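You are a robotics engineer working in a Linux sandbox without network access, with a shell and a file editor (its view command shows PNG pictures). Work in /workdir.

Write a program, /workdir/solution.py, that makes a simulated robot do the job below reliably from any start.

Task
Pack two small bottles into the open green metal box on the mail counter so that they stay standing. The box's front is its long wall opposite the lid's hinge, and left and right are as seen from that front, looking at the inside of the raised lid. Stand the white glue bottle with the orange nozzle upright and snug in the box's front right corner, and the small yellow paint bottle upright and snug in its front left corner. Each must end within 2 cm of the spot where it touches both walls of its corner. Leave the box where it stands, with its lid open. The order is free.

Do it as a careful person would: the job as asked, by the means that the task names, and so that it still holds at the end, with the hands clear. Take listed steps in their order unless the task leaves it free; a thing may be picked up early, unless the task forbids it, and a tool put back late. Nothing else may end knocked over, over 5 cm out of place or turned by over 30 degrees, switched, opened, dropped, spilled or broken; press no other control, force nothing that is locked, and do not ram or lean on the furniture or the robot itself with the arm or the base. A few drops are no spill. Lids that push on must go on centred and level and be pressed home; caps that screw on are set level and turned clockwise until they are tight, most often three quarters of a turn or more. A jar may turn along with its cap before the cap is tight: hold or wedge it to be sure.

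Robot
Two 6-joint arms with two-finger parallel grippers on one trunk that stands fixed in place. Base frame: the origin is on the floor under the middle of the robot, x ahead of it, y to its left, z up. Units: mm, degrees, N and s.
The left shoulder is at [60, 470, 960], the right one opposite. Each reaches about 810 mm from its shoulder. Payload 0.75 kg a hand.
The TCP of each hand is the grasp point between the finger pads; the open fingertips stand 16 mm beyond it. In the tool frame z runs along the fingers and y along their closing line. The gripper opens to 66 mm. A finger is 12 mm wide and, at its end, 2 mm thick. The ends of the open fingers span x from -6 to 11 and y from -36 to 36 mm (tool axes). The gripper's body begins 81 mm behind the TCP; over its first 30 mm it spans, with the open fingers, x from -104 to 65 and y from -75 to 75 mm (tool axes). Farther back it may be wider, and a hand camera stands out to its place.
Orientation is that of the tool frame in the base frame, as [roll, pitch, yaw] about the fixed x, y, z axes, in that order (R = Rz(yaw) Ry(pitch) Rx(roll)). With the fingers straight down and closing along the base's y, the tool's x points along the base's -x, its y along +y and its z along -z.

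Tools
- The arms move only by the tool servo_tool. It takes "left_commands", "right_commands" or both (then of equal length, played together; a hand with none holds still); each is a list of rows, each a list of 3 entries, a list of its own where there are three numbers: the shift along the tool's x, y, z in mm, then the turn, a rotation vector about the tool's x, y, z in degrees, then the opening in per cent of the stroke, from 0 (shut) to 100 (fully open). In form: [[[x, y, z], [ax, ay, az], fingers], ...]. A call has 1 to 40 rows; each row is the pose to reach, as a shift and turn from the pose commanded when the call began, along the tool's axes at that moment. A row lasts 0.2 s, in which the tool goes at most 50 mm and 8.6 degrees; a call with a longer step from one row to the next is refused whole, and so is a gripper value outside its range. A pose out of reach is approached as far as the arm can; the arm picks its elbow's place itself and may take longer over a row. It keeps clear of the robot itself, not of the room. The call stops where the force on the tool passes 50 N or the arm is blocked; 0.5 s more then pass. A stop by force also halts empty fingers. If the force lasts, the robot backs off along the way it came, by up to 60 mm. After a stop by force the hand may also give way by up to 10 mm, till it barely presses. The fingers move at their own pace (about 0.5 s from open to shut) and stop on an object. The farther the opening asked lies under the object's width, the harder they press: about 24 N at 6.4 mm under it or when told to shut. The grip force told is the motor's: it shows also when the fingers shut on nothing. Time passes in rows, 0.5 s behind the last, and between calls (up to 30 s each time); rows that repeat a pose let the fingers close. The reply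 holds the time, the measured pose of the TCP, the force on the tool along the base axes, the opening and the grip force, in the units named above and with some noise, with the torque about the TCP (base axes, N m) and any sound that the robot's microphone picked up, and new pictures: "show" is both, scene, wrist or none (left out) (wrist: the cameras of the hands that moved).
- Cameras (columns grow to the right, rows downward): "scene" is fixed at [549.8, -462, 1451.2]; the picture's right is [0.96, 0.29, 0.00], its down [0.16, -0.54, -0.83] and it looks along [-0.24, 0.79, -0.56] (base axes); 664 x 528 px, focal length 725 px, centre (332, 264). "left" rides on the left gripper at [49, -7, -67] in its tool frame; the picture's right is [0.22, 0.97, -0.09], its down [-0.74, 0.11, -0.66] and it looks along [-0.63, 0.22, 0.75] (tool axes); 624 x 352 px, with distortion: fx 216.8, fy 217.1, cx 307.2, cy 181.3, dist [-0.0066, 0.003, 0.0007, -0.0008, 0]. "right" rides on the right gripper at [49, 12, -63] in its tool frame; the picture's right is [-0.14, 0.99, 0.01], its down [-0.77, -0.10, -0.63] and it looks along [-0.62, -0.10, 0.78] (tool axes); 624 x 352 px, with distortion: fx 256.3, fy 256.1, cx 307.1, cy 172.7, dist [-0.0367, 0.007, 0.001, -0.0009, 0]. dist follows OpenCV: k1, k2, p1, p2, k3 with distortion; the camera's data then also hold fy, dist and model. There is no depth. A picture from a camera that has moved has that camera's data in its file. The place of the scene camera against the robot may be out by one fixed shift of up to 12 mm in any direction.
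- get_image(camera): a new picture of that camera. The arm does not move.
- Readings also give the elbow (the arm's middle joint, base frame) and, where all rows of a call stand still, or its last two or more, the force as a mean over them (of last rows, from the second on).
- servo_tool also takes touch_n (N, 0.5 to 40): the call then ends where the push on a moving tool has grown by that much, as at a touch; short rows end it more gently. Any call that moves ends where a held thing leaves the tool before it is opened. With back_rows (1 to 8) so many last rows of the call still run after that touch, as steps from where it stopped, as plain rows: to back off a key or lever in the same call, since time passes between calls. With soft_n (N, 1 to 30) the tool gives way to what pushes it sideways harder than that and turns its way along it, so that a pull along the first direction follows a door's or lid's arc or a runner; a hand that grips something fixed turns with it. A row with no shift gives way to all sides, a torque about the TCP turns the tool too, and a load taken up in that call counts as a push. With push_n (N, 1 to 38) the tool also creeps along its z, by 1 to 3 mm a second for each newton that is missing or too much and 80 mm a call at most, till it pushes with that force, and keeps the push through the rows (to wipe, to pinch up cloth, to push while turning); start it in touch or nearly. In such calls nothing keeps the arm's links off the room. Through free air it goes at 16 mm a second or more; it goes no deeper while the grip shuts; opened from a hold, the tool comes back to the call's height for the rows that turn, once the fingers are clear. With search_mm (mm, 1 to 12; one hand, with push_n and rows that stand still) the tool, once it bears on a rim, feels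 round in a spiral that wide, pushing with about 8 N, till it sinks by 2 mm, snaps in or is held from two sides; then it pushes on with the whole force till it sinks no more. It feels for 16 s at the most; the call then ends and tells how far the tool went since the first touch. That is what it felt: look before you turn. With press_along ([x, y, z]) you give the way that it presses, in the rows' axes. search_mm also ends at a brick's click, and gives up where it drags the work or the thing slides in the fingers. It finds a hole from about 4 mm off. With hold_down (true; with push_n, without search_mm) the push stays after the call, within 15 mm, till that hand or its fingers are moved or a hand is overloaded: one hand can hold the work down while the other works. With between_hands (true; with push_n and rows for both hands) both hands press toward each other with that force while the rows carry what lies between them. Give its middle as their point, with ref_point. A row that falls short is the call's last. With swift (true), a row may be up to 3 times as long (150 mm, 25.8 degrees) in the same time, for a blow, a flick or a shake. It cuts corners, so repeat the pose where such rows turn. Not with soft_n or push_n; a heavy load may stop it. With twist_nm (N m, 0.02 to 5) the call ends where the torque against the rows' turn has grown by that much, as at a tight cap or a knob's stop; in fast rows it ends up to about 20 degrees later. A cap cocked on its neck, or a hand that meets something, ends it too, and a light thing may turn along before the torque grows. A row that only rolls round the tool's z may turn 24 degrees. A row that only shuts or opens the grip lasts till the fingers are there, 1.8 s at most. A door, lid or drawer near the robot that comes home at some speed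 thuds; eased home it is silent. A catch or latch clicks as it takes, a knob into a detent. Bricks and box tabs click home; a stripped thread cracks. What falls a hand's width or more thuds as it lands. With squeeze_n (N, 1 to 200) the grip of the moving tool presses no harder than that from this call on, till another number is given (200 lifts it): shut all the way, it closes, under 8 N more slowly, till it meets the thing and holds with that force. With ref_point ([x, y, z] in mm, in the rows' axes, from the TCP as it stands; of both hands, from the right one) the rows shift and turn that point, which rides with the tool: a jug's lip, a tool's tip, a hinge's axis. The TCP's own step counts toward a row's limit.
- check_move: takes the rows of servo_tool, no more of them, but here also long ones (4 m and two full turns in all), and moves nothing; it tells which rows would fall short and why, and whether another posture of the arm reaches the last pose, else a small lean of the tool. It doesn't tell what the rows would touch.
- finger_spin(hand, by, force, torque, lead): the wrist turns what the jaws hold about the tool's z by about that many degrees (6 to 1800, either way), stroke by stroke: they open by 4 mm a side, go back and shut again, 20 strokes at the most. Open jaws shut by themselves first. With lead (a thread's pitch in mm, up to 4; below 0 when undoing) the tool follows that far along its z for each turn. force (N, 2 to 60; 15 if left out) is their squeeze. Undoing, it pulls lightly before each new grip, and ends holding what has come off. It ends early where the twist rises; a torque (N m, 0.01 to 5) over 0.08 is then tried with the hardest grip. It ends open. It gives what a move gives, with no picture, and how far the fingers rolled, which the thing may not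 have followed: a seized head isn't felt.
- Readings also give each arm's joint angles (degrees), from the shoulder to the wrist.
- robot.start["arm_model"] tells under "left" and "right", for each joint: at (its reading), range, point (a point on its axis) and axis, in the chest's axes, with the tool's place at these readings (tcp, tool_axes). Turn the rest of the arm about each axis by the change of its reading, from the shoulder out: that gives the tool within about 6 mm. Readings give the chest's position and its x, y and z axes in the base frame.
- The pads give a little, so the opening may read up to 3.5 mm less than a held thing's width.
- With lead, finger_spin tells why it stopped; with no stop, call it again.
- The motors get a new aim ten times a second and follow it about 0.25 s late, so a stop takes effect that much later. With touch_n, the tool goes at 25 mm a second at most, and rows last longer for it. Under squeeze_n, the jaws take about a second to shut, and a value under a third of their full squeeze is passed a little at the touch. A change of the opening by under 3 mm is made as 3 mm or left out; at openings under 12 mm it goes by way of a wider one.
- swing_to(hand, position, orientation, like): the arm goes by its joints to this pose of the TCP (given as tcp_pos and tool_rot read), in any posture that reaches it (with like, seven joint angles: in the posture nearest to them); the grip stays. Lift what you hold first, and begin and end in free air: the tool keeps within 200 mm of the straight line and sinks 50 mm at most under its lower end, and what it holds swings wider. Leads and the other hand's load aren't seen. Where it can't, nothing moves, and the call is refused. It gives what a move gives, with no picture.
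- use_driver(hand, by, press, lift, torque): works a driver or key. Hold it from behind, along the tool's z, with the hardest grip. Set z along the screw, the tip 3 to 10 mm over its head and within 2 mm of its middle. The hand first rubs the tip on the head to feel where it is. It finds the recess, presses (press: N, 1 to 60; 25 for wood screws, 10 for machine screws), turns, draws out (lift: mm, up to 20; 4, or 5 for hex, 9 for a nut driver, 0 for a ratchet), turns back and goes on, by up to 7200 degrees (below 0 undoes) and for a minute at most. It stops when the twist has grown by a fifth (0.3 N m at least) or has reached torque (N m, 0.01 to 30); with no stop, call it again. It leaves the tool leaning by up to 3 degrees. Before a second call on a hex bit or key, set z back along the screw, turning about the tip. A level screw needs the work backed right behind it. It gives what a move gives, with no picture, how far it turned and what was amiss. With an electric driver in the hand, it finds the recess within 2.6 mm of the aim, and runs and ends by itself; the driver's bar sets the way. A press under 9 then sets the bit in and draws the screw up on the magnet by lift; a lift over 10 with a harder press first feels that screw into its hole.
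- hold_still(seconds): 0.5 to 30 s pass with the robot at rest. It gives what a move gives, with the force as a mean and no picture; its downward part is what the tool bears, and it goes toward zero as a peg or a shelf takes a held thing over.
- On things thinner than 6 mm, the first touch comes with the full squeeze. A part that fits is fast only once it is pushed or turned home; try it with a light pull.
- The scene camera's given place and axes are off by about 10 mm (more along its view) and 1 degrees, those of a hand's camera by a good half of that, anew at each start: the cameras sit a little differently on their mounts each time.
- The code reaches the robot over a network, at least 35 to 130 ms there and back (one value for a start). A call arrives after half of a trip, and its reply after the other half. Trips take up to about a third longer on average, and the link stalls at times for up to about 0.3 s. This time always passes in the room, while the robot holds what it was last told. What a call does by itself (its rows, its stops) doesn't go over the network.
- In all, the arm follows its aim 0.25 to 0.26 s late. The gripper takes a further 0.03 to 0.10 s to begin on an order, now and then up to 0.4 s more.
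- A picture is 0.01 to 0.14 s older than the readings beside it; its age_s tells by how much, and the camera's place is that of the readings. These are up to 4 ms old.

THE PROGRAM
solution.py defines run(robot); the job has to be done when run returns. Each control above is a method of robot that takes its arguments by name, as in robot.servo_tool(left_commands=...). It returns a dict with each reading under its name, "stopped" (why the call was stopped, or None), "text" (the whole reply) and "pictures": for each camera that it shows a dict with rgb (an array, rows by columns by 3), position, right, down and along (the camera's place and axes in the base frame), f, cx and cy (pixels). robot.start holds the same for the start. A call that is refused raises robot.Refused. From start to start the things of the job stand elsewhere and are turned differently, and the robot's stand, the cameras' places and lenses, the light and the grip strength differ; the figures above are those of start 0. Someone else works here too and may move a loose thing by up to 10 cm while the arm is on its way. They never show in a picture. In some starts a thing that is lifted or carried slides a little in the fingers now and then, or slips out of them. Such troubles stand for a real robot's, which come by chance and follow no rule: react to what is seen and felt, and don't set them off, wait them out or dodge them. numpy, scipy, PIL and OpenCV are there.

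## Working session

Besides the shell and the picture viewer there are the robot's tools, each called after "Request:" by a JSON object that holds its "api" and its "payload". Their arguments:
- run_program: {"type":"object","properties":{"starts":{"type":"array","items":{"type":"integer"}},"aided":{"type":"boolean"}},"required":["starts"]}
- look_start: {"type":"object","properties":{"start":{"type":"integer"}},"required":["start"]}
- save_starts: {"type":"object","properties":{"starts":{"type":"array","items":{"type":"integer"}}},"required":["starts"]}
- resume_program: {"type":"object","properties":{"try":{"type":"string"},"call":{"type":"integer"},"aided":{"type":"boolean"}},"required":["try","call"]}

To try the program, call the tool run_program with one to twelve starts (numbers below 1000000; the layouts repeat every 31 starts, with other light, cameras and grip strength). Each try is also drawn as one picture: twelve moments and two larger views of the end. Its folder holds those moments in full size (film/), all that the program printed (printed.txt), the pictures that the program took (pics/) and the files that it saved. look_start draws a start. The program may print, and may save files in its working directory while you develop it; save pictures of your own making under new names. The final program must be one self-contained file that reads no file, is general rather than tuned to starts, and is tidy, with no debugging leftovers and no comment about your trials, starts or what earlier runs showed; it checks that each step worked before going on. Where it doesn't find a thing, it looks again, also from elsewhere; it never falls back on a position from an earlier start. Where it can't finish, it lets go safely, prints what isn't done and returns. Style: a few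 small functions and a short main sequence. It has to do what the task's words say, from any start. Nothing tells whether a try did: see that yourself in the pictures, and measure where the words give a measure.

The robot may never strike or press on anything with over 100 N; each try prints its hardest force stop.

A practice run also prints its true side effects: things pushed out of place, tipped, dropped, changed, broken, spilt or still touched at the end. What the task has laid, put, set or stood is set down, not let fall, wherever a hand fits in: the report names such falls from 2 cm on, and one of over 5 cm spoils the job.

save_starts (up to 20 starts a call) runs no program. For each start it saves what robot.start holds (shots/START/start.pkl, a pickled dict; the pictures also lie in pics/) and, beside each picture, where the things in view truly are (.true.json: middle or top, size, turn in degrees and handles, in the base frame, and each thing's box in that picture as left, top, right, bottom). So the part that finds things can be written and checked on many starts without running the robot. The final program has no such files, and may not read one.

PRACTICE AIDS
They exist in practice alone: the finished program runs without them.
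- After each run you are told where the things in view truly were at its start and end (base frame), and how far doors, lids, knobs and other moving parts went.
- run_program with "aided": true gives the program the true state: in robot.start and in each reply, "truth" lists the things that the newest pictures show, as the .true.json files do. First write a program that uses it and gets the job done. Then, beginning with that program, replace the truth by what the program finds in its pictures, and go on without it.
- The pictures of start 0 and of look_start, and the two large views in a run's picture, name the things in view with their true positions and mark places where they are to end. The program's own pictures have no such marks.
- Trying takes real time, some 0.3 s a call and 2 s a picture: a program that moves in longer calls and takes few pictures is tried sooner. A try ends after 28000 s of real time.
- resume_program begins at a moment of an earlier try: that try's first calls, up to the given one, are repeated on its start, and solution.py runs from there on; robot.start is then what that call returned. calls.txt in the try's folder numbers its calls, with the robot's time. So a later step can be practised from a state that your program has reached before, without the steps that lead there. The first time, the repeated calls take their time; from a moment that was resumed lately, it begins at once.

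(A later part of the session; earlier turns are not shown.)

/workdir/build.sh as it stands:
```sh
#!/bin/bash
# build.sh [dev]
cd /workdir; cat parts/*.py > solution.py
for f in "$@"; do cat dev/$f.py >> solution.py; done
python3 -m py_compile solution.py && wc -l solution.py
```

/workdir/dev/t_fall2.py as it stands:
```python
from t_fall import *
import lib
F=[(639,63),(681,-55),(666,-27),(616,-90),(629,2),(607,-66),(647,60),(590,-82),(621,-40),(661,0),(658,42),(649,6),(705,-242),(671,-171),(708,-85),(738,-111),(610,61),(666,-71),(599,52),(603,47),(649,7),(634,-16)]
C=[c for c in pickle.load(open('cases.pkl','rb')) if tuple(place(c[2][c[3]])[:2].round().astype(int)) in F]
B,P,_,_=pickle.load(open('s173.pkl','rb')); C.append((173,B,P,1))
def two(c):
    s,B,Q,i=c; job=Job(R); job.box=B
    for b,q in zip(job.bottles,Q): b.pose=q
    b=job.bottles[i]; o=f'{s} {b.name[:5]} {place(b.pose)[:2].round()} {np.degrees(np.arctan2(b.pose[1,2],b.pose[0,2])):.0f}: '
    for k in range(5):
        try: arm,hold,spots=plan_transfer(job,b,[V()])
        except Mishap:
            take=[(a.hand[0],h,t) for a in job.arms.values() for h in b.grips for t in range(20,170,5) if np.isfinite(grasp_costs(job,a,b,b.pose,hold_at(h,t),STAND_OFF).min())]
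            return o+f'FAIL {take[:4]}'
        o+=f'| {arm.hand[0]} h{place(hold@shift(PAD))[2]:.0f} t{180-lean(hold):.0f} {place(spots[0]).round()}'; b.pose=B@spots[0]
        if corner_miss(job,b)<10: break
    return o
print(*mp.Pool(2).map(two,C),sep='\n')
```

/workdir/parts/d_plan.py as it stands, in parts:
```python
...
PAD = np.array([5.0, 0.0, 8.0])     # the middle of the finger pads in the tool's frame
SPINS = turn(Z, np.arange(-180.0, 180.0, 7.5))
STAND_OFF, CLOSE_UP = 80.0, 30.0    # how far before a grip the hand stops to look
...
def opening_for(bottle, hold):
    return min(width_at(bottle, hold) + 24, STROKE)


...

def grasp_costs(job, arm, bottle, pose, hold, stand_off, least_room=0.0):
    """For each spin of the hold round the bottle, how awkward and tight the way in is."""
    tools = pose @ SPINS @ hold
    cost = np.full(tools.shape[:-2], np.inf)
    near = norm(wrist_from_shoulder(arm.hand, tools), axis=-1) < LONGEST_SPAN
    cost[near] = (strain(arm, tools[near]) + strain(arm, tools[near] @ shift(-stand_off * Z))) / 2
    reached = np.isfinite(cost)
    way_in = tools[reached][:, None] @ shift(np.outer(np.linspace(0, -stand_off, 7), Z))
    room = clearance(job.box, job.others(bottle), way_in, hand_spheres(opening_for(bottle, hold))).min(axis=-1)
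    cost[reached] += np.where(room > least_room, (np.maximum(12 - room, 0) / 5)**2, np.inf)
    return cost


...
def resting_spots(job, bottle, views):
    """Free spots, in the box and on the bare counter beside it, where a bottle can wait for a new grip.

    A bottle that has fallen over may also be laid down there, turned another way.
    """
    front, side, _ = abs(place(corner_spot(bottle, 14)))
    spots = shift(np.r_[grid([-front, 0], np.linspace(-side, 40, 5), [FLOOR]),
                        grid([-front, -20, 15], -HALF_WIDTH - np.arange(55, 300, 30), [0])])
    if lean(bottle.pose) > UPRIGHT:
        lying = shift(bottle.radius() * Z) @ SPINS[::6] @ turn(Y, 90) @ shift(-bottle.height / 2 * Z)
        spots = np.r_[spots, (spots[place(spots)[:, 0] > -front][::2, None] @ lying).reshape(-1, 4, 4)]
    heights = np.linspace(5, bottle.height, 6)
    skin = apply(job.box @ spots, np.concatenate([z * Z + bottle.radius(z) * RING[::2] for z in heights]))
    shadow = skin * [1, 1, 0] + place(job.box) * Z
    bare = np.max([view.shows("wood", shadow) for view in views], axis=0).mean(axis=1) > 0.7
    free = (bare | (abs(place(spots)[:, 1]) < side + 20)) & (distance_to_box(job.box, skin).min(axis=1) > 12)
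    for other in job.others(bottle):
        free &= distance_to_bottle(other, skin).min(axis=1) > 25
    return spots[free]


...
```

```bash
cd /workdir/dev && cp ../parts/d_plan.py /tmp/d.py; export OMP_NUM_THREADS=1 OPENBLAS_NUM_THREADS=1
sed -i 's/least_room=0.0/least_room=-2.0/' ../parts/d_plan.py; echo room-2; python3 t_fall2.py | grep -c FAIL
sed -i 's/width_at(bottle, hold) + 24, STROKE/width_at(bottle, hold) * 0.6 + 33, STROKE/' ../parts/d_plan.py; echo +narrow; python3 t_fall2.py | grep FAIL
sed -i 's/180.0, 7.5))/180.0, 3.75))/; s/SPINS\[::6\]/SPINS[::12]/' ../parts/d_plan.py; echo +fine; python3 t_fall2.py | grep -c FAIL
cp /tmp/d.py ../parts/d_plan.py
```

```text
room-2
13
+narrow
502 glue  [639.  63.] 26: FAIL []
513 paint [607. -66.] -46: FAIL []
513 glue  [647.  60.] 47: FAIL []
518 glue  [661.   0.] -10: FAIL []
519 glue  [658.  42.] -19: FAIL []
519 glue  [649.   6.] -10: FAIL []
521 paint [ 705. -242.] -52: FAIL []
521 paint [ 671. -171.] 17: FAIL []
521 glue  [708. -85.] -26: FAIL []
521 glue  [ 738. -111.] -0: FAIL []
523 glue  [610.  61.] -16: FAIL []
524 glue  [666. -71.] -24: FAIL []
+fine
12
```

```bash
cd /workdir; diff -r parts old/parts6; ./build.sh spy
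```

```text
diff -r parts/a_geom.py old/parts6/a_geom.py
111c111
<     paint = Bottle("paint bottle", side=+1, colour="yellow", mark=70.0, grips=[89.5, 56, 14], profile=[
---
>     paint = Bottle("paint bottle", side=+1, colour="yellow", mark=70.0, grips=[89.5, 56, 22], profile=[
114c114
<     glue = Bottle("glue bottle", side=-1, colour="orange", mark=108.0, grips=[108, 66, 16], profile=[
---
>     glue = Bottle("glue bottle", side=-1, colour="orange", mark=108.0, grips=[108, 66, 25], profile=[
diff -r parts/d_plan.py old/parts6/d_plan.py
137c137
<     holds = product(bottle.grips, np.arange(20, 76 + 0.95 * lean(bottle.pose), 5))
---
>     holds = product(bottle.grips, np.arange(20, 76 + 0.8 * lean(bottle.pose), 5))
1158 solution.py
```

Request:
{"api": "resume_program", "payload": {"try": "026_start173", "call": 76, "aided": true}}

```text
start 173: the program ran to its end; ended at 330 s after 135 calls; force stops 0; side effects: none; picture: runs/027_start173/film.png
truly, at the start (base frame, mm): glue bottle middle [588.0, 24.0, 927.0], turned 49.0 degrees; cash box inside top [549.0, 230.0, 860.0], turned -87.0 degrees; acrylic paint bottle middle [544.0, -58.0, 906.0], turned -144.0 degrees; cash box middle [549.0, 230.0, 892.0], turned -87.0 degrees; cash box lid middle [662.0, 236.0, 1011.0], turned to 105.0 degrees (shut 0.0, open 105.0); tape roll middle [563.0, 503.0, 869.0], turned -87.0 degrees; label maker Z key middle [586.0, -303.0, 885.0], slid to -0.0 (shut 0.0, open 3.0); label maker A key middle [607.0, -298.0, 885.0], slid to -0.0 (shut 0.0, open 3.0); sticker pack middle [663.0, -100.0, 859.0], turned -103.0 degrees; label maker Q key middle [627.0, -294.0, 885.0], slid to -0.0 (shut 0.0, open 3.0); label maker W key middle [626.0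, -311.0, 885.0], slid to -0.0 (shut 0.0, open 3.0)
truly, at the end (base frame, mm): glue bottle middle [501.0, 137.0, 930.0], turned 4.0 degrees; acrylic paint bottle middle [486.0, 325.0, 909.0], turned 126.0 degrees; outgoing parcel middle [537.0, 680.0, 927.0], turned -83.0 degrees; tape roll middle [563.0, 503.0, 869.0], turned -87.0 degrees; label maker print key middle [572.0, -448.0, 885.0], slid to -0.0 (shut 0.0, open 3.0); label maker P key middle [615.0, -451.0, 885.0], slid to -0.0 (shut 0.0, open 3.0); label maker V key middle [582.0, -355.0, 885.0], slid to -0.0 (shut 0.0, open 3.0)
truly, parts that move: cash box lid turns from 0 (shut) to 105 (open) degrees: 105 at the start, 105 to 105 on the way, 105 at the end; label maker Z key slides from 0 (shut) to 3 (open) mm: -0 at the start, -0 to -0 on the way, -0 at the end; label maker A key slides from 0 (shut) to 3 (open) mm: -0 at the start, -0 to -0 on the way, -0 at the end; label maker Q key slides from 0 (shut) to 3 (open) mm: -0 at the start, -0 to -0 on the way, -0 at the end; label maker W key slides from 0 (shut) to 3 (open) mm: -0 at the start, -0 to -0 on the way, -0 at the end; label maker print key slides from 0 (shut) to 3 (open) mm: -0 at the start, -0 to -0 on the way, -0 at the end; label maker clear key slides from 0 (shut) to 3 (open) mm: -0 at the start, -0 to -0 on the way, -0 at the end; laminator switch slides from 0 (shut) to 16 (open) mm: 0 at the start, 0 to 0 on the way, 0 at the end
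```

```bash
cd /workdir && ./build.sh && wc -l solution.py && grep -n "spy\|pickle\|open(" solution.py | head; cat dev/miss.py
```

```text
1072 solution.py
1072 solution.py
import sys,numpy as np
# lines: start gx gy  bx by yaw  px py
for l in sys.stdin:
    w=l.split()
    if not w: continue
    gx,gy,bx,by,yaw,px,py=map(float,w[1:]); a=np.radians(yaw+90); R=np.array([[np.cos(a),np.sin(a)],[-np.sin(a),np.cos(a)]])
    g=R@[gx-bx,gy-by]; p=R@[px-bx,py-by]
    print(w[0],'glue',g.round(),'miss %.0f'%np.linalg.norm(g-[-57.5,-92.5]),'| paint',p.round(),'miss %.0f'%np.linalg.norm(p-[-65,100]))
```

```bash
cd /workdir && sed -n 1,420p solution.py
```

```text
"""Stand the paint and the glue bottle in the front corners of the open green box.

Lengths are in mm, angles in degrees, and poses are 4 x 4 matrices in the base frame.
The box's frame lies under its middle, with x toward the hinge and y to the left.
A bottle's frame lies in the middle of its base, with z along its axis.
"""
from contextlib import suppress
from dataclasses import dataclass, field
from itertools import product

import cv2
import numpy as np
from numpy.linalg import inv, norm
from scipy.ndimage import gaussian_filter, map_coordinates
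from scipy.spatial.transform import Rotation

X, Y, Z = np.eye(3)


class Mishap(Exception):
    """A step did not work out."""


# ---------------------------------------------------------------- geometry

def shift(offset):
    offset = np.asarray(offset, float)
    pose = np.tile(np.eye(4), offset.shape[:-1] + (1, 1))
    pose[..., :3, 3] = offset
    return pose


def turn(axis, angle=1.0):
    vectors = np.multiply.outer(angle, axis)
    pose = shift(0 * vectors)
    rotations = Rotation.from_rotvec(vectors.reshape(-1, 3), degrees=True)
    pose[..., :3, :3] = rotations.as_matrix().reshape(vectors.shape + (3,))
    return pose


def place(pose):
    return pose[..., :3, 3]


def rotation_vector(pose):
    return Rotation.from_matrix(pose[..., :3, :3]).as_rotvec(degrees=True)


def apply(pose, points):
    return points @ np.swapaxes(pose[..., :3, :3], -1, -2) + place(pose)[..., None, :]


def unit(vectors):
    return vectors / (norm(vectors, axis=-1, keepdims=True) + 1e-9)


def grid(*axes):
    return np.array(list(product(*axes)), float)


def lean(pose):
    return np.degrees(np.arccos(np.clip(pose[..., 2, 2], -1, 1)))


RING = turn(Z, np.arange(0, 360, 15.0))[:, :3, 0]


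# ---------------------------------------------------------------- the box and the bottles

HALF_DEPTH, HALF_WIDTH, RIM, WALL, FLOOR = 85.0, 120.0, 70.0, 2.5, 2.5
LID_THICKNESS, LID_HALF_WIDTH, LID_LENGTH = 6.5, 121.5, 172.5
LID = shift([HALF_DEPTH + 4, 0, RIM + 3]) @ turn(Y, 15)
UPRIGHT = 14.0      # a free bottle that seems to lean by less than this stands on its base


@dataclass(eq=False)
class Bottle:
    name: str
    side: int       # +1 goes to the left corner, -1 to the right one
    colour: str     # the colour that tells it apart
    mark: float     # the height at which that colour shows best
    grips: list     # heights at which it can be pinched, the best first
    profile: list   # (height, radius, colour from there up)
    pose: np.ndarray = None
    packed: bool = False
    slipped: bool = False       # it last left the fingers without being set down
    failed: list = field(default_factory=list)      # (arm, hold) of the tries that did not get it up

    def radius(self, height=0.0):
        return np.interp(height, *zip(*[row[:2] for row in self.profile]))

    @property
    def height(self):
        return self.profile[-1][0]

    def contains(self, radius, height):
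        return (radius < self.radius(height) - 1) & (height > 0) & (height < self.height)

    def bands(self):
        """The surface in rings of even width: height, radius, normal (outward, upward) and colour of each."""
        corners = [(0, 0, self.profile[0][2]), *self.profile, (self.height, 0, None)]
        rings = []
        for (*low, colour), (*high, _) in zip(corners, corners[1:]):
            rise, widening = unit(np.subtract(high, low))
            count = max(round(norm(np.subtract(high, low)) / 7), 1)
            rings += [(*middle, rise, -widening, colour) for middle in np.linspace(low, high, 2 * count + 1)[1::2]]
        return map(np.array, zip(*rings))


def the_bottles():
    paint = Bottle("paint bottle", side=+1, colour="yellow", mark=70.0, grips=[89.5, 56, 14], profile=[
        (0, 17.5, "yellow"), (17.5, 17.5, "white"), (60.8, 17.5, "yellow"), (69.7, 17.3, "yellow"),
        (81.4, 11.7, "white"), (98, 11.7, "white")])
    glue = Bottle("glue bottle", side=-1, colour="orange", mark=108.0, grips=[108, 66, 16], profile=[
        (0, 26.0, "white"), (85, 26.0, "white"), (100, 11.7, "orange"), (113.8, 11.7, "orange"),
        (118.3, 5.8, "orange"), (140, 2.9, "orange")])
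    return [paint, glue]


def corner_spot(bottle, gap):
    """The bottle's pose in the box's frame when it stands in its corner, that far from both walls."""
    inset = WALL + bottle.radius() + gap
    return shift([inset - HALF_DEPTH, bottle.side * (HALF_WIDTH - inset), FLOOR])


def distance_to_box(box, points):
    """How far points lie from the box's walls and lid."""
    x, y, z = np.moveaxis(apply(inv(box), points), -1, 0)
    across = abs(np.maximum(abs(x) - HALF_DEPTH, abs(y) - HALF_WIDTH) + WALL / 2)
    walls = np.hypot(across, np.maximum(z - RIM + WALL / 2, 0)) - WALL / 2
    lid_size = np.array([LID_THICKNESS, LID_HALF_WIDTH, LID_LENGTH / 2])
    beyond = abs(apply(inv(box @ LID), points) - lid_size * Z) - lid_size
    return np.minimum(walls, norm(np.maximum(beyond, 0), axis=-1))


def distance_to_bottle(bottle, points):
    x, y, z = np.moveaxis(apply(inv(bottle.pose), points), -1, 0)
    along = np.clip(z, 0, bottle.height)
    return np.hypot(np.maximum(np.hypot(x, y) - bottle.radius(along), 0), z - along)


# ---------------------------------------------------------------- vision

def ramp(values, zero, one):
    return np.clip((values - zero) / (one - zero), 0, 1)


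def sample(image, pixels, outside=0.0):
    return map_coordinates(image, [pixels[..., 1], pixels[..., 0]], order=1, cval=outside)


def colour_maps(rgb):
    """How well each pixel fits each colour (0 to 1), once the picture's cast is taken out."""
    red, green, blue = np.moveaxis(np.log(rgb + 8), -1, 0)
    redness, yellowness, light = red - green, green - blue, rgb.mean(axis=-1)
    for reach in (0.3, 0.2, 0.12):
        grey = (np.hypot(redness, yellowness) < reach) & (light > 50) & (rgb.max(axis=-1) < 250)
        if grey.sum() > 500:
            redness -= np.median(redness[grey])
            yellowness -= np.median(yellowness[grey])
    chroma, hue = np.hypot(redness, yellowness), np.degrees(np.arctan2(yellowness, redness))
    return {
        "green": ramp(0.3 * np.minimum(yellowness, 0.35) - redness, 0.05, 0.16)
        * ramp(yellowness, -0.06, 0.04) * ramp(yellowness, 0.8, 0.6),
        "orange": ramp(redness - 0.2 * np.minimum(yellowness, 0.5), 0.33, 0.48) * ramp(yellowness, -0.15, -0.05),
        "yellow": ramp(yellowness, 0.35, 0.6) * ramp(hue, 65, 73) * ramp(hue, 110, 100),
        "wood": ramp(chroma, 0.15, 0.28) * ramp(hue, 15, 25) * ramp(hue, 92, 84),
        "white": ramp(chroma, 0.48, 0.25) * ramp(light, 45, 80),
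        "dark": np.maximum(ramp(light, 100, 60) * ramp(chroma, 0.45, 0.25), ramp(light, 40, 25)),
    }


class View:
    """A picture with its camera's lens and pose, its colours and its edges."""

    def __init__(self, picture):
        self.lens = picture
        self.pose = shift(picture["position"])
        axes = np.transpose([picture["right"], picture["down"], picture["along"]])
        self.pose[:3, :3] = Rotation.from_matrix(axes).as_matrix()
        rgb = cv2.GaussianBlur(np.float32(picture["rgb"]), (0, 0), 0.7)
        down, right = np.gradient(rgb, axis=(0, 1))
        self.colours = colour_maps(rgb)
        self.slope = 2 * np.sqrt((right**2 + down**2).sum(axis=-1))
        self.grain = gaussian_filter(((right + 1j * down)**2).sum(axis=-1), 1.0)    # twice an edge's angle
        self.clear = np.ones_like(self.slope)

    def pixels(self, points):
        """Where points of the camera's frame show in the picture."""
        lens = self.lens
        k1, k2, p1, p2, _ = lens.get("dist", np.zeros(5))
        x, y = np.moveaxis(points[..., :2] / np.maximum(points[..., 2:], 1), -1, 0)
        square = np.minimum(x * x + y * y, 3)
        scale = 1 + k1 * square + k2 * square**2
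        u = x * scale + 2 * p1 * x * y + p2 * (square + 2 * x * x)
        v = y * scale + 2 * p2 * x * y + p1 * (square + 2 * y * y)
        return np.stack([lens["f"] * u + lens["cx"], lens.get("fy", lens["f"]) * v + lens["cy"]], axis=-1)

    def shows(self, colour, points, unseen=0.0):
        return sample(self.colours[colour], self.pixels(apply(inv(self.pose), points)), unseen)

    def outline(self, corners):
        """Points round a convex part (camera frame), and their outward normals in the picture."""
        flat = corners[:, :2] / np.maximum(corners[:, 2:], 1)
        hull = corners[cv2.convexHull(np.float32(flat), returnPoints=False)[:, 0]]
        hull = np.r_[hull, hull[:1]]
        run = np.r_[0, np.cumsum(norm(np.diff(hull, axis=0), axis=1))]
        at = np.linspace(0, run[-1], int(np.clip(run[-1] / 2, 40, 200)), endpoint=False)
        points, ahead = (np.transpose([np.interp(at + step, run, axis) for axis in hull.T]) for step in (0, 0.01))
        along = unit(self.pixels(ahead) - self.pixels(points))
        return points, np.c_[along[:, 1], -along[:, 0]]

    def cover(self, model, pose):
        """Take no edges from where this model shows."""
        for corners, _ in model:
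            points, _ = self.outline(apply(inv(self.pose) @ pose, corners))
            cv2.fillPoly(self.clear, [np.int32(self.pixels(points))], 0)


# A model is a list of convex parts: (corners, colour).
BOX_MODEL = [
    (grid([-HALF_DEPTH, HALF_DEPTH], [-HALF_WIDTH, HALF_WIDTH], [0, RIM]), "green"),
    (apply(LID, grid([0, LID_THICKNESS], [-LID_HALF_WIDTH, LID_HALF_WIDTH], [0, LID_LENGTH])), "green")]


def fingers_model(gap, length):
    tip = np.array([(-1, 0, 15.3), (-1, 2, 15.3), (8.6, 0, 16), (8.6, 2, 16)])
    flare = np.array([(-0.333, 0.084, -1), (-0.333, 0.084, -1), (0.229, 0.148, -1), (0.229, 0.348, -1)])
    finger = np.r_[tip, tip + length * flare] + gap / 2 * Y
    return [(finger * [1, side, 1], "dark") for side in (-1, 1)]


def bottle_model(bottle):
    return [(np.r_[low[1] * RING + low[0] * Z, high[1] * RING + high[0] * Z], low[2])
            for low, high in zip(bottle.profile, bottle.profile[1:])]


def match_edges(view, model, pose, reach, hidden):
    """Pair the model's outline points with the nearby pixels at which their colour ends."""
    to_camera, found = inv(view.pose) @ pose, []
    steps = np.arange(-reach - 3, reach + 4)
    for corners, colour in model:
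        points, normals = view.outline(apply(to_camera, corners))
        lines = view.pixels(points)[:, None] + steps[:, None] * normals[:, None]
        fits, slope, grain, clear = (sample(image, lines)
                                     for image in (view.colours[colour], view.slope, view.grain, view.clear))
        ends = (fits[:, :-6] + fits[:, 1:-5] - fits[:, 5:-1] - fits[:, 6:]) / 2 * clear[:, :-6] * clear[:, 6:]
        askew = abs(np.angle(grain * (normals @ [[1], [-1j]])**2, deg=True)) / 2
        sharp = ramp(askew, 21, 13) * np.sqrt(slope) * (1 - 0.3 * abs(steps) / reach)
        score = ramp(ends, 0.3, 0.6) * sharp[:, 3:-3]
        row, best = np.arange(len(points)), score.argmax(axis=1) + 3
        before, peak, after = (slope[row, best + step] for step in (-1, 0, 1))
        fine = np.clip((after - before) / np.maximum(4 * peak - 2 * before - 2 * after, 1e-3), -1, 1)
        keep = score.max(axis=1) > 1.5
        if hidden:
            keep &= ~hidden(view, apply(view.pose, points), pose)
        found.append(np.c_[apply(inv(to_camera), points), lines[row, best] + fine[:, None] * normals, normals][keep])
    return np.split(np.concatenate(found), [3, 5], axis=1)


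def fit(views, model, pose_for, spread, reaches, hidden=None, start=0.0):
    """Lay a model on the edges in the views, looking for them within fewer and fewer pixels.

    pose_for(values) gives the model's pose, and spread how far from zero each value is likely to be.
    Returns the fit's merit (about how many edge points agree) and the best values.
    """
    def misses(scaled):
        pose = pose_for(scaled * spread)
        return np.concatenate([((view.pixels(apply(inv(view.pose) @ pose, points)) - pixels) * normals).sum(axis=1)
                               for view, (points, pixels, normals) in zip(views, matches)])

    scaled, each = start + np.zeros(len(spread)), np.eye(len(spread))
    for reach in reaches:
        matches = [match_edges(view, model, pose_for(scaled * spread), reach, hidden) for view in views]
        for width in reach * np.array([0.6, 0.35, 0.2]):
            miss = misses(scaled)
            slopes = np.array([misses(scaled + 1e-3 * step) - miss for step in each]) / 1e-3
            weighted = slopes * 0.2 / (1 + (miss / width)**2)**2
            scaled -= np.linalg.solve(weighted @ slopes.T + each, weighted @ miss + scaled)
    return (abs(misses(scaled)) < 1.2).sum() - scaled @ scaled, scaled * spread


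def refine(views, model, guess, spread, reaches, hidden=None):
    """Fit the model by shifting it and turning it about its middle; returns the merit and the pose."""
    middle = apply(guess, np.concatenate([corners for corners, _ in model])).mean(axis=0)

    def pose_for(values):
        return shift(middle + values[:3]) @ turn(values[3:]) @ shift(-middle) @ guess

    merit, values = fit(views, model, pose_for, spread, reaches, hidden)
    return merit, pose_for(values)


def best_of(results, enough):
    """Of (merit, thing) pairs, the best thing; None if its merit is not enough."""
    return max([(enough, None), *results], key=lambda result: result[0])[1]


def distinct_best(poses, scores, apart, count):
    """The best-scoring poses, no two of them alike."""
    marks, chosen = apply(poses, 100 * np.eye(3)), []
    while len(chosen) < count and scores.max(initial=0) > 0:
        chosen.append(scores.argmax())
        scores = scores * (norm(marks - marks[chosen[-1]], axis=-1).max(axis=-1) > apart)
    return poses[chosen]


def box_guesses(view, height):
    """Poses of the box, over all that the arms can reach, that cover the most green in the view."""
    face = grid(np.linspace(-1, 1, 5), np.linspace(-1, 1, 7), [0]) * [HALF_DEPTH - 4, HALF_WIDTH - 4, 0]
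    surface = np.r_[face + 4 * Z, face + (RIM - 4) * Z, apply(LID, face[:, ::-1] + LID_LENGTH / 2 * Z)]
    places = grid(np.arange(330, 820, 12), np.arange(-450, 600, 12), [height])
    places = places[view.shows("green", places[:, None] + surface[::4]).mean(axis=1) > 0.2]
    poses = (shift(places)[:, None] @ turn(Z, np.arange(-30, 31, 5.0))).reshape(-1, 4, 4)
    points = apply(poses, surface)
    cover = (view.shows("green", points, unseen=0.5) - 0.45) / norm(points - place(view.pose), axis=-1)**2
    return distinct_best(poses, cover.sum(axis=1), apart=22, count=16)


def find_box(view, guesses, spread, enough=70):
    return best_of((refine([view], BOX_MODEL, guess, spread, (16, 12, 8, 5, 3, 3)) for guess in guesses), enough)


def find_tool(view, tool, gap):
    """The tool's pose as its open fingers show it in the hand's own view; or None."""
    guesses = tool @ shift(grid([-10, -5, 0, 5, 10], [-7, 0, 7], [-4, 4]))
    return best_of((refine([view], fingers_model(gap, 36), guess, [8, 8, 8, 0.4, 0.4, 0.4], (14, 8, 5, 3, 3))
                    for guess in guesses), enough=36)


def behind_box(view, box, points):
    """Which points the box's walls or lid hide from the camera."""
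    hidden = np.zeros(points.shape[:-1], bool)
    sheets = [(LID, LID_HALF_WIDTH, LID_LENGTH)]
    for angle, out, half in ((0, HALF_DEPTH, HALF_WIDTH), (90, HALF_WIDTH, HALF_DEPTH)):
        sheets += [(turn(Z, angle) @ shift(side * out * X), half, RIM) for side in (-1, 1)]
    for sheet, half, height in sheets:
        eye, there = place(inv(box @ sheet) @ view.pose), apply(inv(box @ sheet), points)
        crossing = there + (eye - there) * there[..., :1] / (there[..., :1] - eye[0] + 1e-9)
        hidden |= ((there[..., 0] * eye[0] < 0) & (abs(crossing[..., 1]) < half)
                   & (crossing[..., 2] > 0) & (crossing[..., 2] < height))
    return hidden


def likeness(view, box, bottle, poses):
    """How much the view looks as if the bottle had each pose: up to about 1, and 0 where it can't tell."""
    heights, radii, facing_out, facing_up, colours = bottle.bands()
    middles, axis = apply(poses, np.outer(heights, Z)), poses[:, None, :3, 2]
    sight = unit(place(view.pose) - middles)
    side, steepness = unit(np.cross(axis, sight)), (axis * sight).sum(axis=-1)
    front, flatness = np.cross(side, axis), np.sqrt(1 - steepness**2)
    area = radii * np.maximum(facing_out * flatness + facing_up * steepness, 0)
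    for way in (15, 40):    # seen from below, the body hides the top
        area *= ~bottle.contains(radii + way * flatness, heights + way * steepness)
    on = np.array([middles + radii[:, None] * (u * side + v * front) for u, v in ((-0.7, 0.7), (0, 1), (0.7, 0.7))])
    off = np.array([middles + u * (1.1 * bottle.radius(heights)[:, None] + 3) * side for u in (-1, 1)])
    score = 0
    for colour, weight in ((bottle.colour, 1.1), ("white", 0.7)):
        which = colours == colour
        points = on[:, :, which]
        fits, beside = view.shows(colour, points), view.shows(colour, off[:, :, which]).mean(axis=0)
        seen = ~behind_box(view, box, points) * np.maximum(1 - view.shows("dark", points, unseen=1), fits)
        gain = (seen * (fits * (1 - 0.6 * beside) - 0.4)).mean(axis=0)
        score += weight * (gain * area[:, which]).sum(axis=1) / radii[which].sum()
    return score


def find_bottle(views, box, bottle, poses, spread, enough):
    """The bottle's pose, fitted from its last one and the likeliest of those given; None if it isn't seen."""
    def score(candidates):
        return sum(likeness(view, box, bottle, candidates) for view in views)

    def hidden(view, points, pose):
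        sight = points + unit(place(view.pose) - points) * np.array([4, 10, 20, 35])[:, None, None]
        x, y, z = np.moveaxis(apply(inv(pose), sight), -1, 0)
        return bottle.contains(np.hypot(x, y), z).any(axis=0) | behind_box(view, box, points - 3 * Z)

    def fitted(guess):
        scale = max(view.lens["f"] / norm(place(guess) - place(view.pose)) for view in views)
        reaches = [max(2, round(scale * length)) for length in (6, 4, 3, 2, 1.5)]
        merit, pose = refine(views, bottle_model(bottle), guess, spread, reaches, hidden)
        return score(pose[None])[0] + merit / 200 - 0.2 * (lean(pose) > UPRIGHT), pose

    scores = np.concatenate([score(some) for some in np.array_split(poses, len(poses) // 2000 + 1)])
    guesses = [guess for kind in (lean(poses) <= UPRIGHT, lean(poses) > UPRIGHT)
               for guess in distinct_best(poses, scores * kind, apart=12, count=4)]
    return best_of(map(fitted, guesses + [bottle.pose] * (bottle.pose is not None)), enough)


def poses_on_counter(views, box, bottle):
    """Poses, standing, lying or leaning on the box, that put the bottle's colour where it shows."""
    marks = apply(box, grid(np.arange(-130, 200, 5), np.arange(-560, 260, 5), [1]))
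    heights, poses = np.linspace(bottle.radius(), bottle.height, 12), []
    for angle in (0, 25, 40, 55, 70, 90):
        rise = bottle.mark * np.cos(np.radians(angle)) + bottle.radius() * np.sin(np.radians(angle))
        patches = marks[:, None] + rise * Z + 0.9 * bottle.radius(bottle.mark) * RING[::3]
        points = marks[sum(view.shows(bottle.colour, patches).mean(axis=1) for view in views) > 0.3] + rise * Z
        turns = turn(Z, np.arange(0, 360, 12.0 if angle else 360)) @ turn(Y, angle) @ shift(-bottle.mark * Z)
        some = (shift(points)[:, None] @ turns).reshape(-1, 4, 4)
        room = (distance_to_box(box, apply(some, np.outer(heights, Z))) - bottle.radius(heights)).min(axis=1)
        poses.append(some[(room > -12) & ((room < 6) | (angle in (0, 90)))])
    return np.concatenate(poses)


def poses_near(bottle):
    steps = np.arange(-24, 25, 4)
    return shift(grid(steps, steps, steps[3:-3])) @ bottle.pose


def poses_in_fingers(bottle, pads):
    """Poses to which a held bottle may have slid or swung."""
    slides = shift(grid(np.arange(-15, 22, 3), [0], np.arange(-15, 22, 3)))
    return pads @ (slides[:, None] @ turn(Y, np.arange(-90, 91, 10.0))).reshape(-1, 4, 4) @ inv(pads) @ bottle.pose


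# ---------------------------------------------------------------- arms

SHOULDER = {"left": np.array([60.0, 470, 960]), "right": np.array([60.0, -470, 960])}
UPPER_ARM, FOREARM, HAND_LENGTH, LONGEST_SPAN = 305.9, 300.0, 199.7, 593.0
STROKE = 66.0
```

```bash
cd /workdir && sed -n 420,760p solution.py
```

```text
STROKE = 66.0
PLAY = np.array([0.08, 1.0, 0.45, 0.0, 0.1, 0.0])   # how far friction lets each joint trail


def wrist_from_shoulder(hand, tool):
    return place(tool) - HAND_LENGTH * tool[..., :3, 2] - SHOULDER[hand]


def joints_for(hand, tool):
    wrist = wrist_from_shoulder(hand, tool)
    span = np.clip(norm(wrist, axis=-1), 100, UPPER_ARM + FOREARM - 1)
    pan = np.degrees(np.arctan2(wrist[..., 1], wrist[..., 0]))
    rise = np.degrees(np.arcsin(unit(wrist)[..., 2])
                      + np.arccos((UPPER_ARM**2 + span**2 - FOREARM**2) / (2 * UPPER_ARM * span)))
    bend = np.degrees(np.arccos((span**2 - UPPER_ARM**2 - FOREARM**2) / (2 * UPPER_ARM * FOREARM)))
    rest = turn(Y, rise - bend) @ turn(Z, -pan) @ tool @ turn(Y, -90)
    twist, pitch, roll = np.degrees([np.arctan2(rest[..., 1, 0], -rest[..., 2, 0]),
                                     np.arccos(np.clip(rest[..., 0, 0], -1, 1)),
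                                     np.arctan2(rest[..., 0, 1], rest[..., 0, 2])])
    return np.stack([pan, -rise, bend, twist, pitch, roll], axis=-1)


def tool_for(hand, joints):
    pose = shift(SHOULDER[hand])
    for axis, length, angle in zip((Z, Y, Y, X, Y, X), (0, UPPER_ARM, FOREARM, 0, HAND_LENGTH, 0), joints.T):
        pose = pose @ turn(axis, angle) @ shift(length * X)
    return pose @ turn(Y, 90)


def pointing(heading, tilt):
    """The tool's turn with the fingers tilted from straight down toward that heading."""
    return turn(Z, heading) @ turn(Y, 180 - np.asarray(tilt))


def heading_to(hand, point):
    x, y, _ = point - SHOULDER[hand]
    return np.degrees(np.arctan2(y, x))


def line(hand, start, end, pace):
    """Tool poses along a straight line, easing in and out, at most pace apart."""
    first, last = joints_for(hand, start), joints_for(hand, end)
    angle = max(norm(last - first), norm(rotation_vector(inv(start) @ end)))
    count = int(1.6 * max(norm(place(end) - place(start)) / pace, angle / 6)) + 2
    share = (1 - np.cos(np.linspace(0, np.pi, count + 1)[1:, None])) / 2
    path = tool_for(hand, first + share * (last - first))
    path[:, :3, 3] = place(start) + share * (place(end) - place(start))
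    return path


class Arm:
    def __init__(self, robot, hand):
        self.robot, self.hand, self.reply = robot, hand, robot.start
        self.opening = STROKE
        self.lag = np.zeros(6)      # commanded less read joint angles
        self.offset = np.zeros(6)   # true less read joint angles
        self.mount = None           # where the camera truly sits on the tool
        self.hold = None            # the tool's pose in the frame of the bottle that it holds

    def read(self, name):
        return self.reply[f"{self.hand}_{name}"]

    def joints(self):
        roll, pitch, yaw = self.read("tool_rot")
        return joints_for(self.hand, shift(self.read("tcp_pos")) @ turn(Z, yaw) @ turn(Y, pitch) @ turn(X, roll))

    def pose(self):
        return tool_for(self.hand, self.joints() + self.offset)

    def holds(self):
        return self.opening == 0 and self.read("finger_gap") > 3

    def order(self, control, aim, **arguments):
        """Call one of the robot's controls, and keep track of how far the joints trail their aim."""
        try:
            self.reply = control(**arguments)
        except self.robot.Refused as refusal:
            raise Mishap(refusal) from refusal
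        self.lag = aim - self.joints()
        if self.reply["stopped"]:
            self.lag = np.zeros(6)
            raise Mishap(self.reply["stopped"])

    def swing(self, goal):
        """Go to a pose in free air by the joints, ending in the usual posture."""
        aim = joints_for(self.hand, goal) - self.offset
        tool = tool_for(self.hand, aim)
        self.order(self.robot.swing_to, aim, hand=self.hand, position=place(tool).tolist(),
                   orientation=Rotation.from_matrix(tool[:3, :3]).as_euler("xyz", degrees=True).tolist(),
                   like=list(self.robot.start[f"{self.hand}_joint angles"]))

    def command(self, aims):
        """Play rows of joint angles."""
        steps = inv(tool_for(self.hand, self.joints() + self.lag)) @ tool_for(self.hand, aims)
        rows = [[place(step).tolist(), rotation_vector(step).tolist(), 100 * self.opening / STROKE]
                for step in steps]
        self.order(self.robot.servo_tool, aims[-1], **{f"{self.hand}_commands": rows})

    def follow(self, path):
        """Go through tool poses, leading each joint by its play."""
        for first in range(0, len(path), 40):
            aims, before, lead = [], self.joints(), self.lag
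            for wanted in joints_for(self.hand, path[first:first + 40]) - self.offset:
                lead = np.clip(lead + 15 * (wanted - before), -PLAY, PLAY)
                aims.append(wanted + lead)
                before = wanted
            self.command(np.array(aims))

    def step(self, goal, pace):
        """Go straight to the goal, making up for what the joints have sagged; returns the miss."""
        self.lag = np.clip(self.lag, -PLAY, PLAY)
        self.follow(line(self.hand, self.pose(), goal, pace))
        return norm(place(self.pose()) - place(goal))

    def move(self, goal, pace=12.0, within=2.0):
        for _ in range(3):
            miss = self.step(goal, pace)
            if miss > 25:
                raise Mishap(f"the {self.hand} hand does not get where it should")
            if miss < within:
                break

    def lower(self):
        """Go down bit by bit till what the hand holds is borne."""
        start, sunk = self.pose(), 0
        for depth in range(6, 240, 6):
            self.follow(shift(np.outer([3 - depth, -depth], Z)) @ start)
            before, sunk = sunk, (place(start) - place(self.pose()))[2]
            if not self.holds() or (sunk - before < 2 and (before > 2 or depth > 12)):
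                break

    def set_fingers(self, opening):
        """Take the strain off the joints, then open or shut."""
        self.command(self.joints()[None])
        self.opening = min(opening, STROKE)
        self.command(np.tile(self.joints() + self.lag, (4, 1)))


# ---------------------------------------------------------------- planning

PAD = np.array([5.0, 0.0, 8.0])     # the middle of the finger pads in the tool's frame
SPINS = turn(Z, np.arange(-180.0, 180.0, 7.5))
STAND_OFF, CLOSE_UP = 80.0, 30.0    # how far before a grip the hand stops to look
WALL_GAP = 4.0


def hand_spheres(opening):
    """Spheres (x, y, z, radius) that cover the hand, in the tool's frame."""
    finger = [(1, 2, 14, 2), (8, 2, 14, 2), (11, 4, 0, 4), (-2, 4, 0, 4), (15, 8, -18, 7),
              (-5, 8, -18, 7), (20, 12, -40, 10), (-9, 12, -40, 10), (12, 18, -62, 18)]
    spheres = [(x, side * (opening / 2 + y), z, r) for x, y, z, r in finger for side in (-1, 1)]
    spheres += [(x, y, -98, 25) for x in (-15, 15) for y in (-58, -30, 0, 30, 58)]
    spheres += [(54, y, z, 15) for y in (-15, 15) for z in (-72, -96)]
    spheres += [(-78, 0, -108, 32), (0, 0, -140, 45), (0, 0, -195, 45)]
    return np.array(spheres, float)


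def loaded_spheres(bottle, hold):
    """Spheres that cover the hand and the bottle in it, in the tool's frame."""
    spheres = [(0, 0, z, bottle.radius(z)) for z in np.linspace(bottle.radius(), bottle.height - 12, 6)]
    spheres = np.array(spheres + [(x, y, 6, 7) for x, y, _ in (bottle.radius() - 6) * RING[::2]])
    return np.r_[np.c_[apply(inv(hold), spheres[:, :3]), spheres[:, 3]], hand_spheres(width_at(bottle, hold))]


def clearance(box, bottles, tools, spheres):
    """The least room between the spheres and the counter, box and bottles, for each tool pose."""
    points = apply(tools, spheres[:, :3])
    room = np.minimum(points[..., 2] - place(box)[2], distance_to_box(box, points))
    for bottle in bottles:
        room = np.minimum(room, distance_to_bottle(bottle, points))
    return (room - spheres[:, 3]).min(axis=-1)


def strain(arm, tools):
    """How awkward tool poses are for an arm; infinite where they are out of reach or the wrist is straight."""
    span = norm(wrist_from_shoulder(arm.hand, tools), axis=-1)
    twist, pitch, roll = np.moveaxis((joints_for(arm.hand, tools) - arm.offset)[..., 3:], -1, 0)
    cost = (np.maximum(span - 545, 0) / 14)**2 + (twist / 20)**2 + (roll / 120)**2 \
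        + (np.maximum(22 - pitch, 0) / 6)**2
    reached = (span < LONGEST_SPAN) & (abs(twist) < 100) & (pitch > 8) & (pitch < 118) & (abs(roll) < 165)
    return np.where(reached, cost, np.inf)


def hold_at(height, tilt):
    """A hold: the tool's pose in the bottle's frame, here pinching at that height, tilted against the axis."""
    return shift(height * Z) @ pointing(0, tilt) @ shift(-PAD)


def width_at(bottle, hold):
    return 2 * bottle.radius(place(hold @ shift(PAD))[2])


def opening_for(bottle, hold):
    return min(width_at(bottle, hold) + 24, STROKE)


def has_room(bottle, hold):
    """Whether the open hand and its camera keep off the bottle itself."""
    spheres = hand_spheres(opening_for(bottle, hold))
    return (distance_to_bottle(bottle, apply(bottle.pose @ hold, spheres[:, :3])) > spheres[:, 3]).all()


def grasp_costs(job, arm, bottle, pose, hold, stand_off, least_room=0.0):
    """For each spin of the hold round the bottle, how awkward and tight the way in is."""
    tools = pose @ SPINS @ hold
    cost = np.full(tools.shape[:-2], np.inf)
    near = norm(wrist_from_shoulder(arm.hand, tools), axis=-1) < LONGEST_SPAN
    cost[near] = (strain(arm, tools[near]) + strain(arm, tools[near] @ shift(-stand_off * Z))) / 2
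    reached = np.isfinite(cost)
    way_in = tools[reached][:, None] @ shift(np.outer(np.linspace(0, -stand_off, 7), Z))
    room = clearance(job.box, job.others(bottle), way_in, hand_spheres(opening_for(bottle, hold))).min(axis=-1)
    cost[reached] += np.where(room > least_room, (np.maximum(12 - room, 0) / 5)**2, np.inf)
    return cost


def best_grasp(job, bottle, pose, hold, stay=True):
    """The best tool pose that has the hold on the bottle in that pose; stay favours the hand's present turn.

    The hold may be tilted a little where that gains reach.
    """
    pivot, stand_off = (np.zeros(3), 0) if job.arm.holds() else (place(hold @ shift(PAD)), STAND_OFF)
    leans = np.arange(-8, 9, 2)
    holds = shift(pivot) @ turn(hold[:3, 1], leans) @ shift(-pivot) @ hold
    tools = (pose @ SPINS @ holds[:, None]).reshape(-1, 4, 4)
    cost = np.concatenate([grasp_costs(job, job.arm, bottle, pose, each, stand_off, -2) + 1.5 * abs(angle)
                           for each, angle in zip(holds, leans)])
    cost += 0.5 * stay * norm(rotation_vector(inv(job.arm.pose()) @ tools), axis=-1)
    if not np.isfinite(cost.min()):
        raise Mishap(f"there is no room or reach for the hand at the {bottle.name}")
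    return tools[cost.argmin()]


def approach_start(job, bottle, grasp):
    """Where the way to a grasp begins: under its line if there is room, for the camera sees more from there."""
    ways = grasp @ shift(np.linspace(grid([30, 20, 10, 0], [0], [-STAND_OFF]), -CLOSE_UP * Z, 6))
    ways = ways[:, np.isfinite(strain(job.arm, ways[0]))]
    room = clearance(job.box, job.others(bottle), ways, hand_spheres(job.arm.opening)).min(axis=0)
    return ways[0, np.minimum(room, 25).argmax()]


def resting_spots(job, bottle, views):
    """Free spots, in the box and on the bare counter beside it, where a bottle can wait for a new grip.

    A bottle that has fallen over may also be laid down there, turned another way.
    """
    front, side, _ = abs(place(corner_spot(bottle, 14)))
    spots = shift(np.r_[grid([-front, 0], np.linspace(-side, 40, 5), [FLOOR]),
                        grid([-front, -20, 15], -HALF_WIDTH - np.arange(55, 300, 30), [0])])
    if lean(bottle.pose) > UPRIGHT:
        lying = shift(bottle.radius() * Z) @ SPINS[::6] @ turn(Y, 90) @ shift(-bottle.height / 2 * Z)
        spots = np.r_[spots, (spots[place(spots)[:, 0] > -front][::2, None] @ lying).reshape(-1, 4, 4)]
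    heights = np.linspace(5, bottle.height, 6)
    skin = apply(job.box @ spots, np.concatenate([z * Z + bottle.radius(z) * RING[::2] for z in heights]))
    shadow = skin * [1, 1, 0] + place(job.box) * Z
    bare = np.max([view.shows("wood", shadow) for view in views], axis=0).mean(axis=1) > 0.7
    free = (bare | (abs(place(spots)[:, 1]) < side + 20)) & (distance_to_box(job.box, skin).min(axis=1) > 12)
    for other in job.others(bottle):
        free &= distance_to_bottle(other, skin).min(axis=1) > 25
    return spots[free]


def hold_cost(arm, bottle, height, tilt):
    """How little a hold is liked: for a poor view, a lesser grip, or because much the same one has failed."""
    wrist = shift(-100 * Z)
    failures = sum(other is arm and norm(place(tried @ wrist) - place(hold_at(height, tilt) @ wrist)) < 25
                   for other, tried in bottle.failed)
    return min(((tilt - 38) / 15)**2, 6) + 2 * bottle.grips.index(height) + failures**2


def plan_transfer(job, bottle, views):
    """The first leg of the easiest way to the corner: the arm, its hold, and spots to go to, the best first."""
    spots = np.r_[[corner_spot(bottle, WALL_GAP)], resting_spots(job, bottle, views)]
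    ends = job.box @ spots
    starts = np.r_[[bottle.pose], ends[1:]]
    holds = product(bottle.grips, np.arange(20, 76 + 0.95 * lean(bottle.pose), 5))
    options = [(arm, *hold) for hold in holds if has_room(bottle, hold_at(*hold)) for arm in job.arms.values()]
    distance = norm(place(starts)[:, None] - place(ends), axis=-1)

    def leg_costs(arm, height, tilt):
        take, put = (grasp_costs(job, arm, bottle, poses[:, None], hold_at(height, tilt), stand_off).min(axis=-1)
                     for poses, stand_off in ((starts, STAND_OFF), (ends, 0)))
        return 8 + take[:, None] + put + distance / 200 + hold_cost(arm, bottle, height, tilt)

    legs = np.array([leg_costs(*option) for option in options])
    onward = np.r_[0, np.full(len(spots) - 1, np.inf)]
    for _ in range(3):
        onward[1:] = (legs.min(axis=0)[1:] + onward).min(axis=1)
    total = legs[:, 0] + onward
    if not np.isfinite(total.min()):
        raise Mishap(f"no grip on the {bottle.name} is in reach")
    best = total.min(axis=1).argmin()
    arm, height, tilt = options[best]
    return arm, hold_at(height, tilt), spots[np.lexsort([distance[0], total[best]])]


def raised(hand, tool, height):
    """The tool's pose raised to that height, and tipped toward the shoulder if the arm is too short for that."""
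    tool = shift(max(height - place(tool)[2], 0) * Z) @ tool
    pivot = place(tool) - 80 * Z
    tools = shift(pivot) @ turn(unit(np.cross(pivot - SHOULDER[hand], Z)), np.arange(40.0)) @ shift(-pivot) @ tool
    return tools[np.maximum(norm(wrist_from_shoulder(hand, tools), axis=-1), LONGEST_SPAN - 15).argmin()]


def route(job, goal, spheres, load=None):
    """The two upper corners of the lowest way up, across and down to the goal that keeps well clear."""
    hand, start = job.arm.hand, job.arm.pose()
    for height in min(place(start)[2], place(goal)[2]) + np.arange(0, 400, 5):
        corners = raised(hand, start, height), raised(hand, goal, height)
        room = clearance(job.box, job.others(load), line(hand, *corners, pace=8), spheres).min()
        if room > (20 if load else 40):
            return corners
    raise Mishap("there is no clear way for the hand")


def viewpoint(arm, target):
    """A tool pose, above all that is on the counter, from which the hand's camera sees a point of it."""
    slopes = np.arange(25, 66, 2.0)
    distances = 300 / np.cos(np.radians(slopes))
    sights = shift(target) @ pointing(heading_to(arm.hand, target), slopes) @ shift(np.outer(-distances, Z))
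    tools = sights @ turn(Y, 20)
    return tools[(strain(arm, tools) + slopes / 10).argmin()]


# ---------------------------------------------------------------- looking

WITHIN_REACH = np.array([550.0, 0.0, 860.0])    # where the search begins: ahead, at about a counter's height


class Job:
    """The robot, the arm that is at work, and what is known of the things."""

    def __init__(self, robot):
        self.robot = robot
        self.arms = {hand: Arm(robot, hand) for hand in SHOULDER}
        self.arm = self.arms["left"]
        self.bottles = the_bottles()
        self.box = None
        self.scene_pose = None

    def others(self, bottle):
        return [other for other in self.bottles if other is not bottle and other.pose is not None]
```

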